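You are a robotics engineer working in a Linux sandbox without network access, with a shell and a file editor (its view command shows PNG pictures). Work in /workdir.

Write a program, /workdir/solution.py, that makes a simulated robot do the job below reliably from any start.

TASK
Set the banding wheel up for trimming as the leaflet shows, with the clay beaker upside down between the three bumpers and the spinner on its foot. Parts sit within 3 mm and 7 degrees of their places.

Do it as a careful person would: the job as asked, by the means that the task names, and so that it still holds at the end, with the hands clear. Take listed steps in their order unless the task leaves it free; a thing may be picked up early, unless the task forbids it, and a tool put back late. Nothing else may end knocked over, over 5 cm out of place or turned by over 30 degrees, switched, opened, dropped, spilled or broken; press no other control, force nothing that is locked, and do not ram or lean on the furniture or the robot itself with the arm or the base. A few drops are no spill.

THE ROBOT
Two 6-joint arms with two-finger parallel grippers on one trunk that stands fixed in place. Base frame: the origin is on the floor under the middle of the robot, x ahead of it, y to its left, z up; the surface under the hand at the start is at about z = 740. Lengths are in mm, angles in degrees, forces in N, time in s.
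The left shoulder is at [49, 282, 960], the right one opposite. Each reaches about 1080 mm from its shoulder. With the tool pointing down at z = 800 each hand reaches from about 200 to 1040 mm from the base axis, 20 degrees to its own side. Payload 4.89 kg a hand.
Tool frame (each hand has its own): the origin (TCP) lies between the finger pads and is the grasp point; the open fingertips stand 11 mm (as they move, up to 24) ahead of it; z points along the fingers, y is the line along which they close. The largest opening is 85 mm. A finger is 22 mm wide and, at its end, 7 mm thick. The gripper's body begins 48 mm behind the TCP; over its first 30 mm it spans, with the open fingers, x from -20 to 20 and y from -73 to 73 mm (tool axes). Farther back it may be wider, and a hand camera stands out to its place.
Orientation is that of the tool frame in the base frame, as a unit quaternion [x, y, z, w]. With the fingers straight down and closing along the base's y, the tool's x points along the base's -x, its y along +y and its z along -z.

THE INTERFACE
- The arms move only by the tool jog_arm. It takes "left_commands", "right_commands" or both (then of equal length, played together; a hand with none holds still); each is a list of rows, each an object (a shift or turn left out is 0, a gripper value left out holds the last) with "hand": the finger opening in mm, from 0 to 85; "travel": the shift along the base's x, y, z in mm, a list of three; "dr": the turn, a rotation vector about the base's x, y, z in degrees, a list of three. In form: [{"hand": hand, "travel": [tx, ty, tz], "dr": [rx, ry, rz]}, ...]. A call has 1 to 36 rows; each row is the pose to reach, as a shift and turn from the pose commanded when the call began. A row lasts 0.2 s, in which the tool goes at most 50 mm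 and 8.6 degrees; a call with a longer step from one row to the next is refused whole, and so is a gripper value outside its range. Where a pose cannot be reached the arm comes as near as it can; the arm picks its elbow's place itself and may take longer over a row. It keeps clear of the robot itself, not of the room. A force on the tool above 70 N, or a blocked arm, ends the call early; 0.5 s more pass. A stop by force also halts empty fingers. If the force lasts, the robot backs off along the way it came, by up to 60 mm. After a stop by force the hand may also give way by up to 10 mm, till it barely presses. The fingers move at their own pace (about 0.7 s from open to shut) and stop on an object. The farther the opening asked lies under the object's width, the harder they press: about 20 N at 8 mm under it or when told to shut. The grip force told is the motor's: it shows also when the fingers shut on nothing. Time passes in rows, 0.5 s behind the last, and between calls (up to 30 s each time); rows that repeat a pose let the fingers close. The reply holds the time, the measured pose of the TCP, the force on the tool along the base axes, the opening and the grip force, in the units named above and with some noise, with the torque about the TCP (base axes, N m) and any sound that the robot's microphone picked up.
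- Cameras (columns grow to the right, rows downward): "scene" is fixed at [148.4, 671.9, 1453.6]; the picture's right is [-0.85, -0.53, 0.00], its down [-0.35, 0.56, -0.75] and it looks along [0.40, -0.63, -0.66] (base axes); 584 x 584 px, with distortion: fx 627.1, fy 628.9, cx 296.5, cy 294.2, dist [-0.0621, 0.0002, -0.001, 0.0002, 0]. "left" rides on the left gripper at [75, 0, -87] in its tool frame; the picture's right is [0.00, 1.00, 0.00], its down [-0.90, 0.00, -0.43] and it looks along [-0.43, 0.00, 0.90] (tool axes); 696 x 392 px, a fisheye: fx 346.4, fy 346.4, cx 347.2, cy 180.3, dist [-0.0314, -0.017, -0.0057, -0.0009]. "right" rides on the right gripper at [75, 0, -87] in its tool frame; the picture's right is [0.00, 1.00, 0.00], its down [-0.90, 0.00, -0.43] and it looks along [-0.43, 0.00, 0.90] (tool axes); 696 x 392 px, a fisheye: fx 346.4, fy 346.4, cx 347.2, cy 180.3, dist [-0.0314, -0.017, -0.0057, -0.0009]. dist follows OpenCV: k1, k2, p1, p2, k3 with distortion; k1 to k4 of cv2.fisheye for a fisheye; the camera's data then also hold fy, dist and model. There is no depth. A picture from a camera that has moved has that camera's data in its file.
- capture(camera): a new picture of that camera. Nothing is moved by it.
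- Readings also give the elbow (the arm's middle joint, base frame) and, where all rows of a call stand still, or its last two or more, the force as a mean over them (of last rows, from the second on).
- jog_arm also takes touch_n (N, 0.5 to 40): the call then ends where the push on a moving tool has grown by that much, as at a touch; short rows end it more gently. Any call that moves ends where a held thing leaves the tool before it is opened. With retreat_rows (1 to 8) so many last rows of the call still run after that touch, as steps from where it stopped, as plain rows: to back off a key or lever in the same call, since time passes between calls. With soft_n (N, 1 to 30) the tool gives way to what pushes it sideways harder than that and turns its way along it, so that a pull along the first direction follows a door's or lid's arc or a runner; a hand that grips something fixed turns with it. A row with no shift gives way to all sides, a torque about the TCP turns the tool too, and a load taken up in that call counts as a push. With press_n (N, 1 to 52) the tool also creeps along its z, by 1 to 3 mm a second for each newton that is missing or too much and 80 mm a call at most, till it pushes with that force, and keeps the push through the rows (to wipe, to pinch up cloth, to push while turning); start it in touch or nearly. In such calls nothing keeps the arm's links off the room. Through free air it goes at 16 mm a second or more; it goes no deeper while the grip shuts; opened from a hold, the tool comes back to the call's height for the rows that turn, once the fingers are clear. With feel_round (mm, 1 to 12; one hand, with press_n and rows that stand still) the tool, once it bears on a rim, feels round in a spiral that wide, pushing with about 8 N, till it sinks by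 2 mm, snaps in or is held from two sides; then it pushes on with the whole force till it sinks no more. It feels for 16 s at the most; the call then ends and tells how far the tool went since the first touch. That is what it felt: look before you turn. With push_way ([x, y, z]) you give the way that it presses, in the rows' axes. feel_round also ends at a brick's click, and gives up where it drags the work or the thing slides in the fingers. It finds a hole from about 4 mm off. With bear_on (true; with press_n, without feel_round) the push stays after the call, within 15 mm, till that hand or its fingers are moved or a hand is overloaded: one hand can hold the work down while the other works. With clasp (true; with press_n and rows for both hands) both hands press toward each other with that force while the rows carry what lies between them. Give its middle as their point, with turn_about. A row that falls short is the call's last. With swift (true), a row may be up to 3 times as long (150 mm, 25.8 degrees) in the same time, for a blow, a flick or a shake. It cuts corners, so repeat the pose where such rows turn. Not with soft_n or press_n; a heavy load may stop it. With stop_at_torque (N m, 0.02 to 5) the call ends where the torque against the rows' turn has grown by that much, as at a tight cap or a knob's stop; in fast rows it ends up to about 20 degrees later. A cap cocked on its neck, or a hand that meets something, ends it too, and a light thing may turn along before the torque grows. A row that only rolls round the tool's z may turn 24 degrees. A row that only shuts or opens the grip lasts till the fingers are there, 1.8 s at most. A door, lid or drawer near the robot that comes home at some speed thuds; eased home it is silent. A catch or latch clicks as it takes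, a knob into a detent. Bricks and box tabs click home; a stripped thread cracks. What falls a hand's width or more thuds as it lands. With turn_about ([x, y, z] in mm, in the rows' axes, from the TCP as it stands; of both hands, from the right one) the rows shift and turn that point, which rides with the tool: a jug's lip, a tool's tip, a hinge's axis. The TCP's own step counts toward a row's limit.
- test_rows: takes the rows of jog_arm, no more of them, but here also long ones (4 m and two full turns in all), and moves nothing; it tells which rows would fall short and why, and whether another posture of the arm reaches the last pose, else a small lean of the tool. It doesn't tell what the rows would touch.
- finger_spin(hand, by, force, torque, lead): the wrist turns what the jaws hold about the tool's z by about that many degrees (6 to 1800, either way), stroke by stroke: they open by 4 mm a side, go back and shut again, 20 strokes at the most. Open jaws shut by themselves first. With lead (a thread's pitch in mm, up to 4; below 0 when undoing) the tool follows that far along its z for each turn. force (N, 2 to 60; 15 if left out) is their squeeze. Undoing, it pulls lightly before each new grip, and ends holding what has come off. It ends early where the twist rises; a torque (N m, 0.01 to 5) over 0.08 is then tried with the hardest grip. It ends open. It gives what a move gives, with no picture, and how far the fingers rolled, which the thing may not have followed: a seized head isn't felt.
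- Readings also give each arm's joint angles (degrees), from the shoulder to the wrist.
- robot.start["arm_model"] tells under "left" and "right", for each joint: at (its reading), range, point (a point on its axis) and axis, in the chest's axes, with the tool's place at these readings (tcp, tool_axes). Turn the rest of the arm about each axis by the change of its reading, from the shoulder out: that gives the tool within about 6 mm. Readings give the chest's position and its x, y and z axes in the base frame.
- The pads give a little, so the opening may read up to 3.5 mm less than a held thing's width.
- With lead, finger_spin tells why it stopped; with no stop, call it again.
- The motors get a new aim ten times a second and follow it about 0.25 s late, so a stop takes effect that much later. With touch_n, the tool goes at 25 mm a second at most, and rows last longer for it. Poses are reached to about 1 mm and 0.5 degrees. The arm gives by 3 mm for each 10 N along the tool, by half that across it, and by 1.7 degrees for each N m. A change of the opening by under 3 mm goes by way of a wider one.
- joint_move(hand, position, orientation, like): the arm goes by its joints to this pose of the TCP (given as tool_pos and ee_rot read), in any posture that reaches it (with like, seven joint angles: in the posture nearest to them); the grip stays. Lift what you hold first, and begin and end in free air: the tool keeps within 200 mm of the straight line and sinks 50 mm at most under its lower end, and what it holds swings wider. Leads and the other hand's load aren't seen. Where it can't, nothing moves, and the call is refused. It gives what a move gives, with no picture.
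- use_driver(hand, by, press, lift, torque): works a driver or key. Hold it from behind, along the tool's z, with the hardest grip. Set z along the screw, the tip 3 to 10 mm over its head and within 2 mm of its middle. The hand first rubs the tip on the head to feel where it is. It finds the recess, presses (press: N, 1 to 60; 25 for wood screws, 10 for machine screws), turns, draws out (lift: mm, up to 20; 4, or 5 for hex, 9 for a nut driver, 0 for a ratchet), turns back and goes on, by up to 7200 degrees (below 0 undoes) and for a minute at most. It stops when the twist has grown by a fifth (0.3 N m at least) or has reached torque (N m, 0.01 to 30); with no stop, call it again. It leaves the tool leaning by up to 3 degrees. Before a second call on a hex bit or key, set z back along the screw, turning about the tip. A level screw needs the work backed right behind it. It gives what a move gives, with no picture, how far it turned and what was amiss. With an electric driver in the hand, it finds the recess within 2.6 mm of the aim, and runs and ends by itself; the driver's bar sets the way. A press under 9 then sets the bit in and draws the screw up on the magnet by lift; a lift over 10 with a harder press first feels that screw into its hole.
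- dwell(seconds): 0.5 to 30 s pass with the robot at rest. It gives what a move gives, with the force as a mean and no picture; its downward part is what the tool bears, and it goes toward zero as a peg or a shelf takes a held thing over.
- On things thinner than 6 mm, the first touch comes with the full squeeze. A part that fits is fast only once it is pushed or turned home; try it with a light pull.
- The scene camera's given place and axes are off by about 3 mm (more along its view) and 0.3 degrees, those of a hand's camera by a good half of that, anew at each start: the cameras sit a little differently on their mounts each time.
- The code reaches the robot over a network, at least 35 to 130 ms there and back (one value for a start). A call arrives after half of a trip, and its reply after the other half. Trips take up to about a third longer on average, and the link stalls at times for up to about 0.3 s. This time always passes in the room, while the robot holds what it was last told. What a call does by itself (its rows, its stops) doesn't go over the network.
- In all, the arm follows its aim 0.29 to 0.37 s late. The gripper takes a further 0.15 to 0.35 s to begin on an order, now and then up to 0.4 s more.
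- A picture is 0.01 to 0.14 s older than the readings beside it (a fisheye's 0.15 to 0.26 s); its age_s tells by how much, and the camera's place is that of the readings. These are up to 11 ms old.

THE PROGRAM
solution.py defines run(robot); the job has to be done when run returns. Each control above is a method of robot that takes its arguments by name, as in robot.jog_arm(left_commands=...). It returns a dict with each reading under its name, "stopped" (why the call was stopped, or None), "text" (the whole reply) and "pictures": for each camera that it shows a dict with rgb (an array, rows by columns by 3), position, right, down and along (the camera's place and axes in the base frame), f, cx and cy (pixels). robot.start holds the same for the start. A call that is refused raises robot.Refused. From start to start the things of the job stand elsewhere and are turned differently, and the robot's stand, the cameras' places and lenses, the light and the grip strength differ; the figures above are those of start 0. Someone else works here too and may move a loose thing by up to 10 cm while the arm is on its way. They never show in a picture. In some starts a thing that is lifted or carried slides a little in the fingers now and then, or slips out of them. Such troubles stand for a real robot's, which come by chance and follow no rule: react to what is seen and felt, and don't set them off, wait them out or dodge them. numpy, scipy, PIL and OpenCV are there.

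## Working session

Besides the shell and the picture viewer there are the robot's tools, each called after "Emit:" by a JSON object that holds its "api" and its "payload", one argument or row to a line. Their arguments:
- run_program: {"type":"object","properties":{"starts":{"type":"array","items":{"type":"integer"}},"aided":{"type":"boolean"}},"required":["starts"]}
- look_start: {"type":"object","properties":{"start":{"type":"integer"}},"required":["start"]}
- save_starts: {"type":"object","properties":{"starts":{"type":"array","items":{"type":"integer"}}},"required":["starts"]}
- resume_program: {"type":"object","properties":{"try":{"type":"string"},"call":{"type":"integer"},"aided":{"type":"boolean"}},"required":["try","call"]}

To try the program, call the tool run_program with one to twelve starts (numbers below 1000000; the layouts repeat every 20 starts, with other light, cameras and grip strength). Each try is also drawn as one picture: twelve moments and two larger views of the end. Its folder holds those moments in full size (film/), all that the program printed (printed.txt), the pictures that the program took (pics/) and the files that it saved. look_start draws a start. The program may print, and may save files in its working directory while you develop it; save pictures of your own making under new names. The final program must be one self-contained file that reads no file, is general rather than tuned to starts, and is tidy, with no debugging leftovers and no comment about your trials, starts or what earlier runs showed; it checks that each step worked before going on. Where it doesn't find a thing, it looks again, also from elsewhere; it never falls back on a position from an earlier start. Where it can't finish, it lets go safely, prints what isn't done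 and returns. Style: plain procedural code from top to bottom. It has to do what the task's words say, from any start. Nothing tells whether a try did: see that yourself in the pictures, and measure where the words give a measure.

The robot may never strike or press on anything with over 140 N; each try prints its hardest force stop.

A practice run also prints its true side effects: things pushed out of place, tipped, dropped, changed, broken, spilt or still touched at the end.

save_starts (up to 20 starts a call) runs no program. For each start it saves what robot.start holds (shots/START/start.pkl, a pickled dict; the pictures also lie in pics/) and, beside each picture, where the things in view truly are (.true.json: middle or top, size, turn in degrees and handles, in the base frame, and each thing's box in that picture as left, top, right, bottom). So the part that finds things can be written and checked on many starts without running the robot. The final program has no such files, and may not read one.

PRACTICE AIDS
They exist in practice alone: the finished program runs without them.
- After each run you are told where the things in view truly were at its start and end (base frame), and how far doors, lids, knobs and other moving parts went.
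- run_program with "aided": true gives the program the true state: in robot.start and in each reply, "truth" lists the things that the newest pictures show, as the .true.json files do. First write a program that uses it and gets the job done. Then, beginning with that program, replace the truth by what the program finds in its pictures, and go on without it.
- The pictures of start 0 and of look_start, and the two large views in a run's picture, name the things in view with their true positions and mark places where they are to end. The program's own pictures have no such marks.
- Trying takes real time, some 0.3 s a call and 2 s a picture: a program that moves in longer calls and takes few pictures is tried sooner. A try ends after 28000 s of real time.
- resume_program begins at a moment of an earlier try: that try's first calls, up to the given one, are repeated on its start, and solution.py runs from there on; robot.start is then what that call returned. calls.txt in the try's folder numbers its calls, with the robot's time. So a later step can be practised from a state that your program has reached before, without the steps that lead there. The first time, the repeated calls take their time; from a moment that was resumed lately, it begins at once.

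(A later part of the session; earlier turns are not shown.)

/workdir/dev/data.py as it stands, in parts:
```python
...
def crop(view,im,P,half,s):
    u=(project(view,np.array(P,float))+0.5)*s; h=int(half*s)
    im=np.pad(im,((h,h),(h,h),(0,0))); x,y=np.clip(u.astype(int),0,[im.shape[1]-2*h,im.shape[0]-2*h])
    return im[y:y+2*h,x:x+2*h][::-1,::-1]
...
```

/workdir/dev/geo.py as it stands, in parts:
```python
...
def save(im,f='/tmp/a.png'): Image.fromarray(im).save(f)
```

View /tmp/a.png

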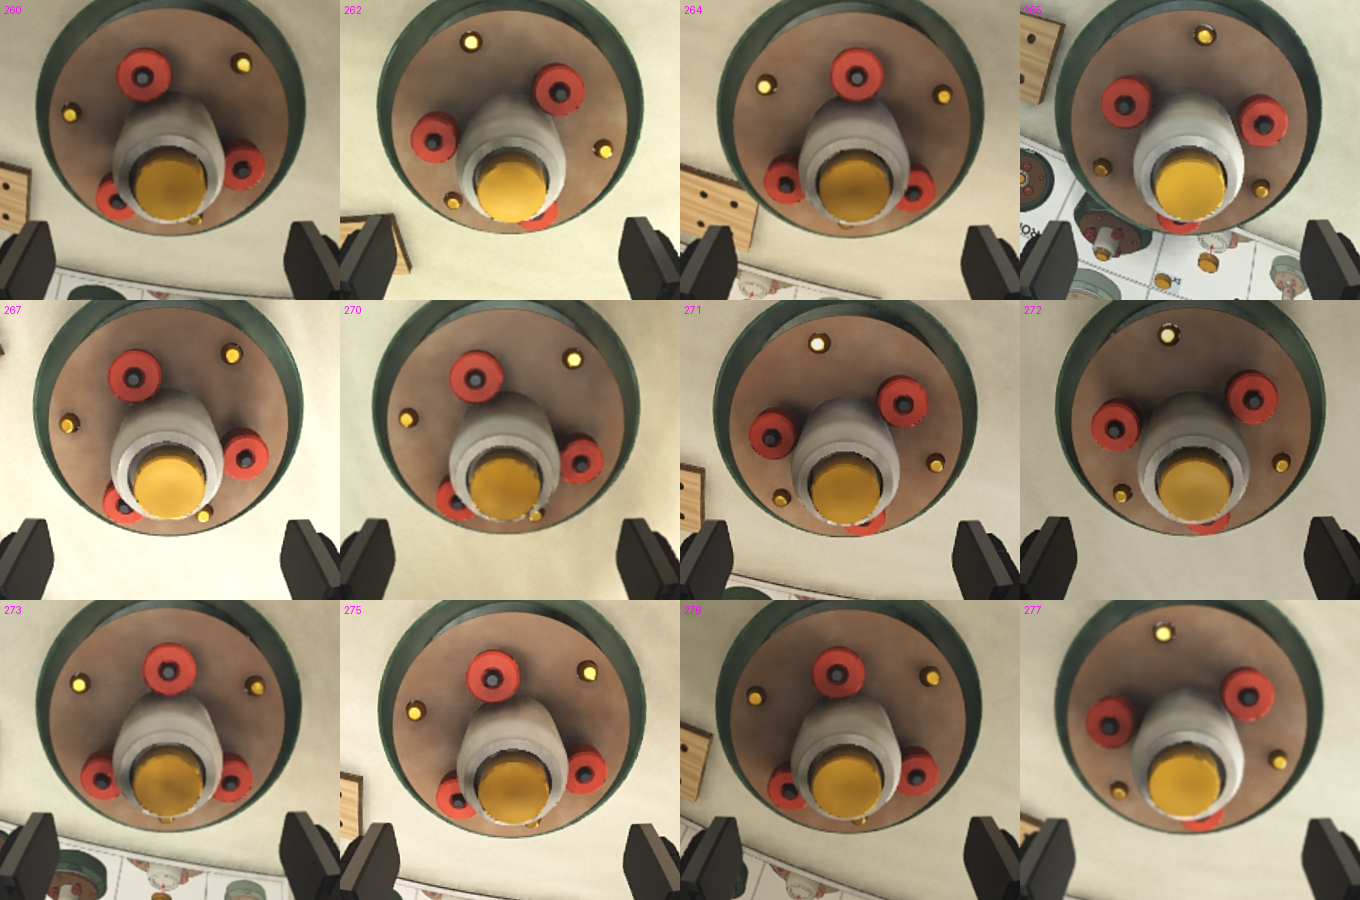

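View /tmp/b.png

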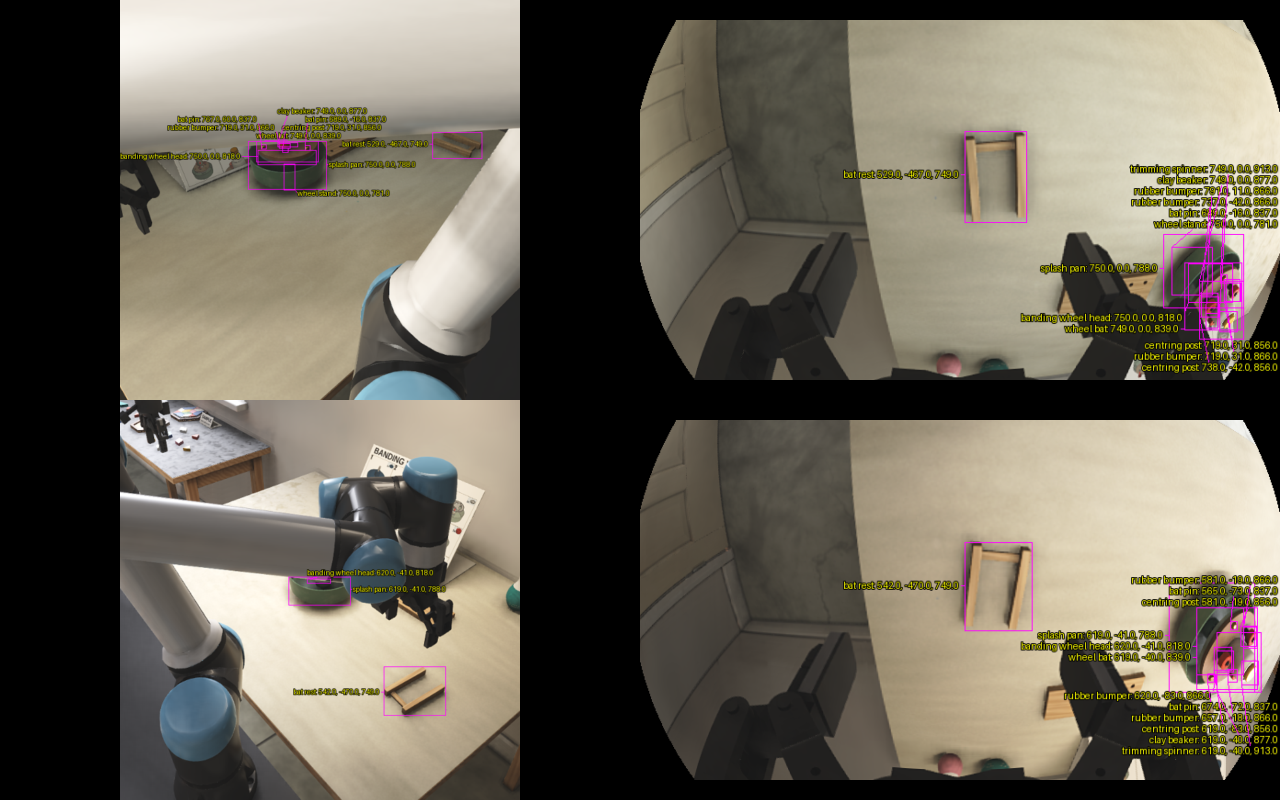

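View /workdir/runs/041_start275/film.png

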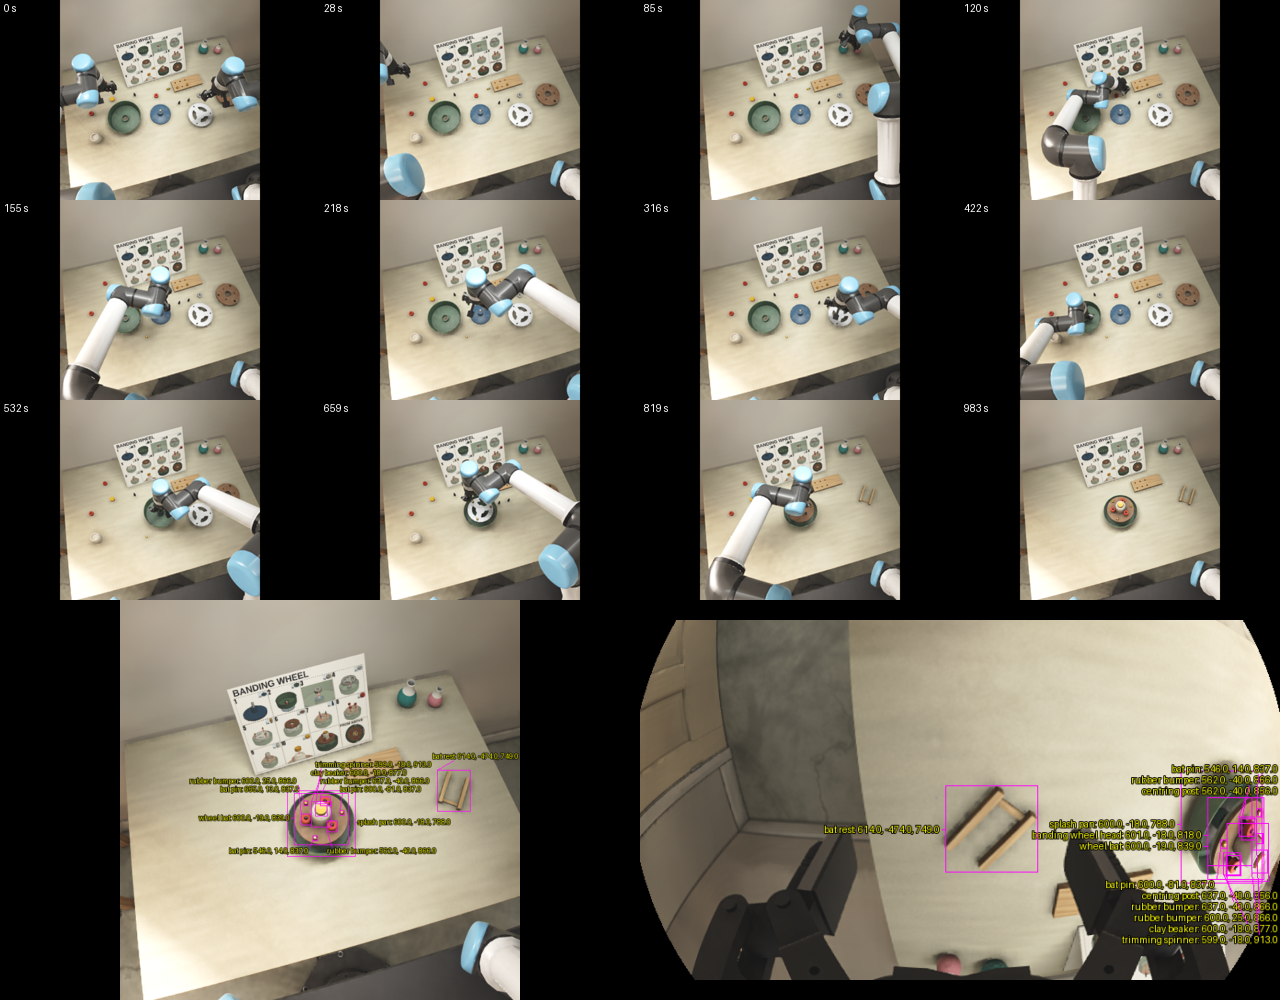

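```bash
cd /workdir; python3 - <<'E'
from PIL import Image, ImageDraw
import glob,os
def pics(s): return sorted((f for f in glob.glob(f'runs/041_start{s}/pics/*.png') if 'scene' not in f and not os.path.basename(f).startswith('000')),key=lambda f:int(os.path.basename(f).split('_')[0]))
W=Image.new('RGB',(4*348,300+4*196))
for k,(s,i) in enumerate(((265,-2),(265,-3),(271,-2),(271,-3))):
    im=Image.open(pics(s)[i]).convert('RGB').crop((178,10,518,310)); ImageDraw.Draw(im).text((4,4),str(s),fill=(255,0,255)); W.paste(im,(k*348,0))
for k,f in enumerate(pics(275)[12:44:2]):
    im=Image.open(f).convert('RGB').resize((348,196)); ImageDraw.Draw(im).text((4,4),os.path.basename(f),fill=(255,0,255)); W.paste(im,(k%4*348,300+k//4*196))
W.save('/tmp/a.png')
E
tail -5 runs/041_start275/printed.txt; tail -22 solution.py
```

```text
Setback: there is no room to grip the bearing
Setback: the bearing is not where it was
The wheel is set up.
    except (RuntimeError, job["robot"].Refused) as trouble:
        print("Setback:", trouble)
        job.update(upset=True, reviewed=False, setbacks=job["setbacks"] + 1)
    return not job["upset"]


def run(robot):
    job = {"robot": robot, "state": robot.start, "mount": {}, "white": {}, "maps": None, "parts": [],
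           "hand": None, "hold": None, "surveyed": False, "reviewed": False, "upset": False, "setbacks": 0}
    most_built = 0
    for _ in range(150):
        attempt(job, next_step if job["surveyed"] else survey)
        if len(wheel(job)) > most_built:
            most_built, job["setbacks"] = len(wheel(job)), 0
        complete = job["reviewed"] and not loose(job)
        if complete or job["setbacks"] > 10:
            break
    for _ in range(3):
        if attempt(job, park):
            break
    missing = ", ".join(part["name"] for part in loose(job))
    print("The wheel is set up." if complete else "Not done: " + (missing or "the wheel could not be looked over"))
```

View /tmp/a.png

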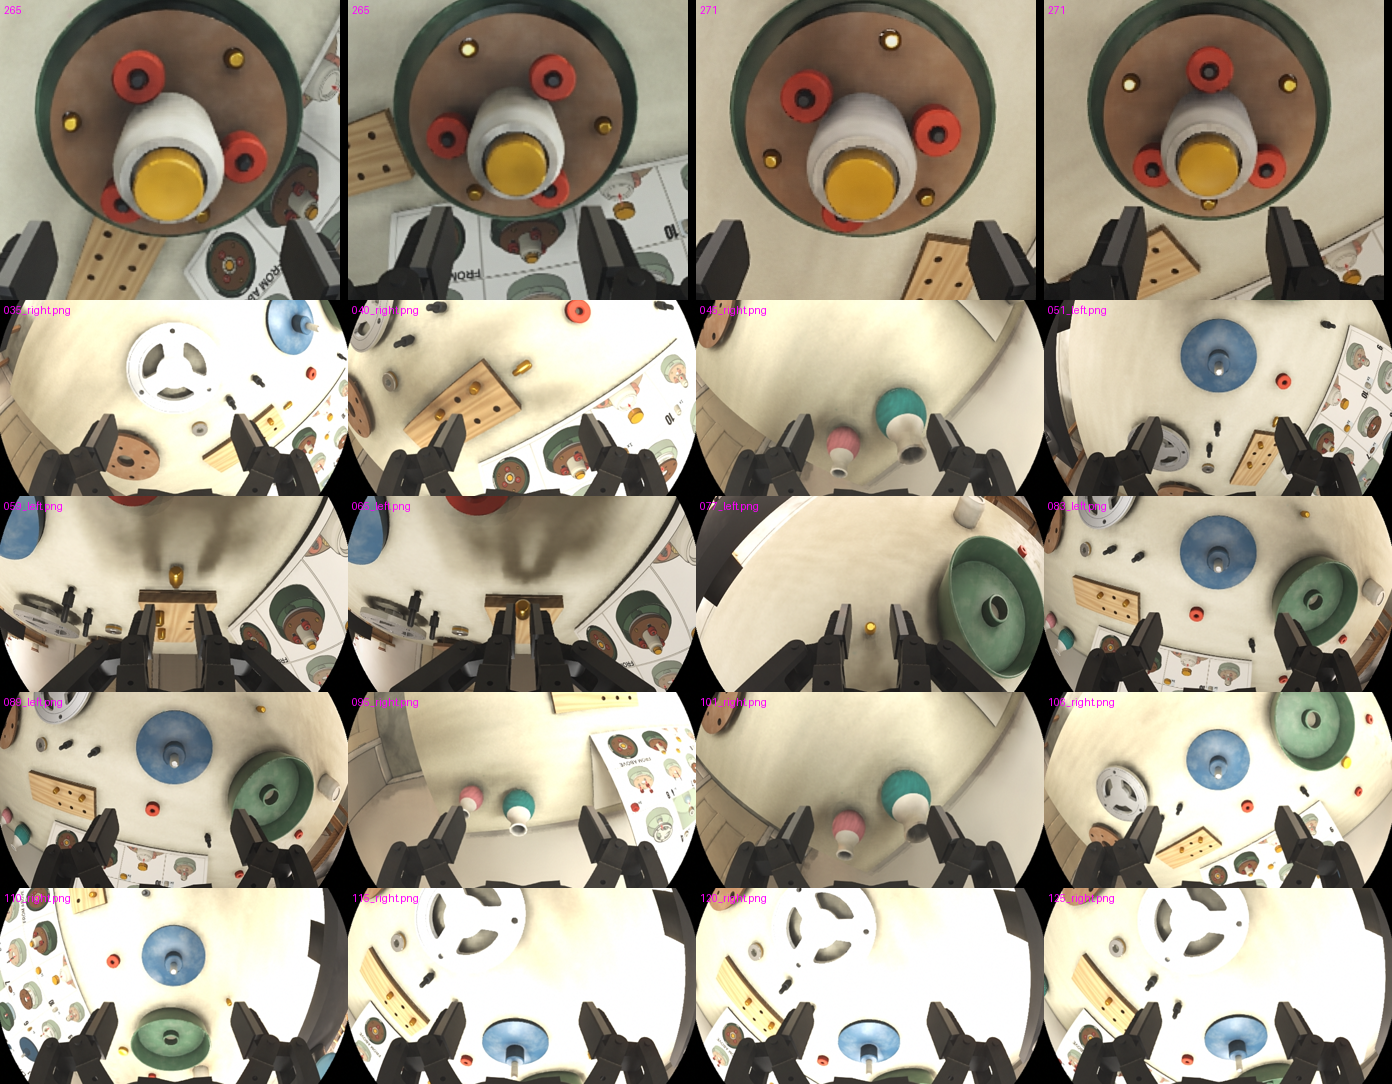

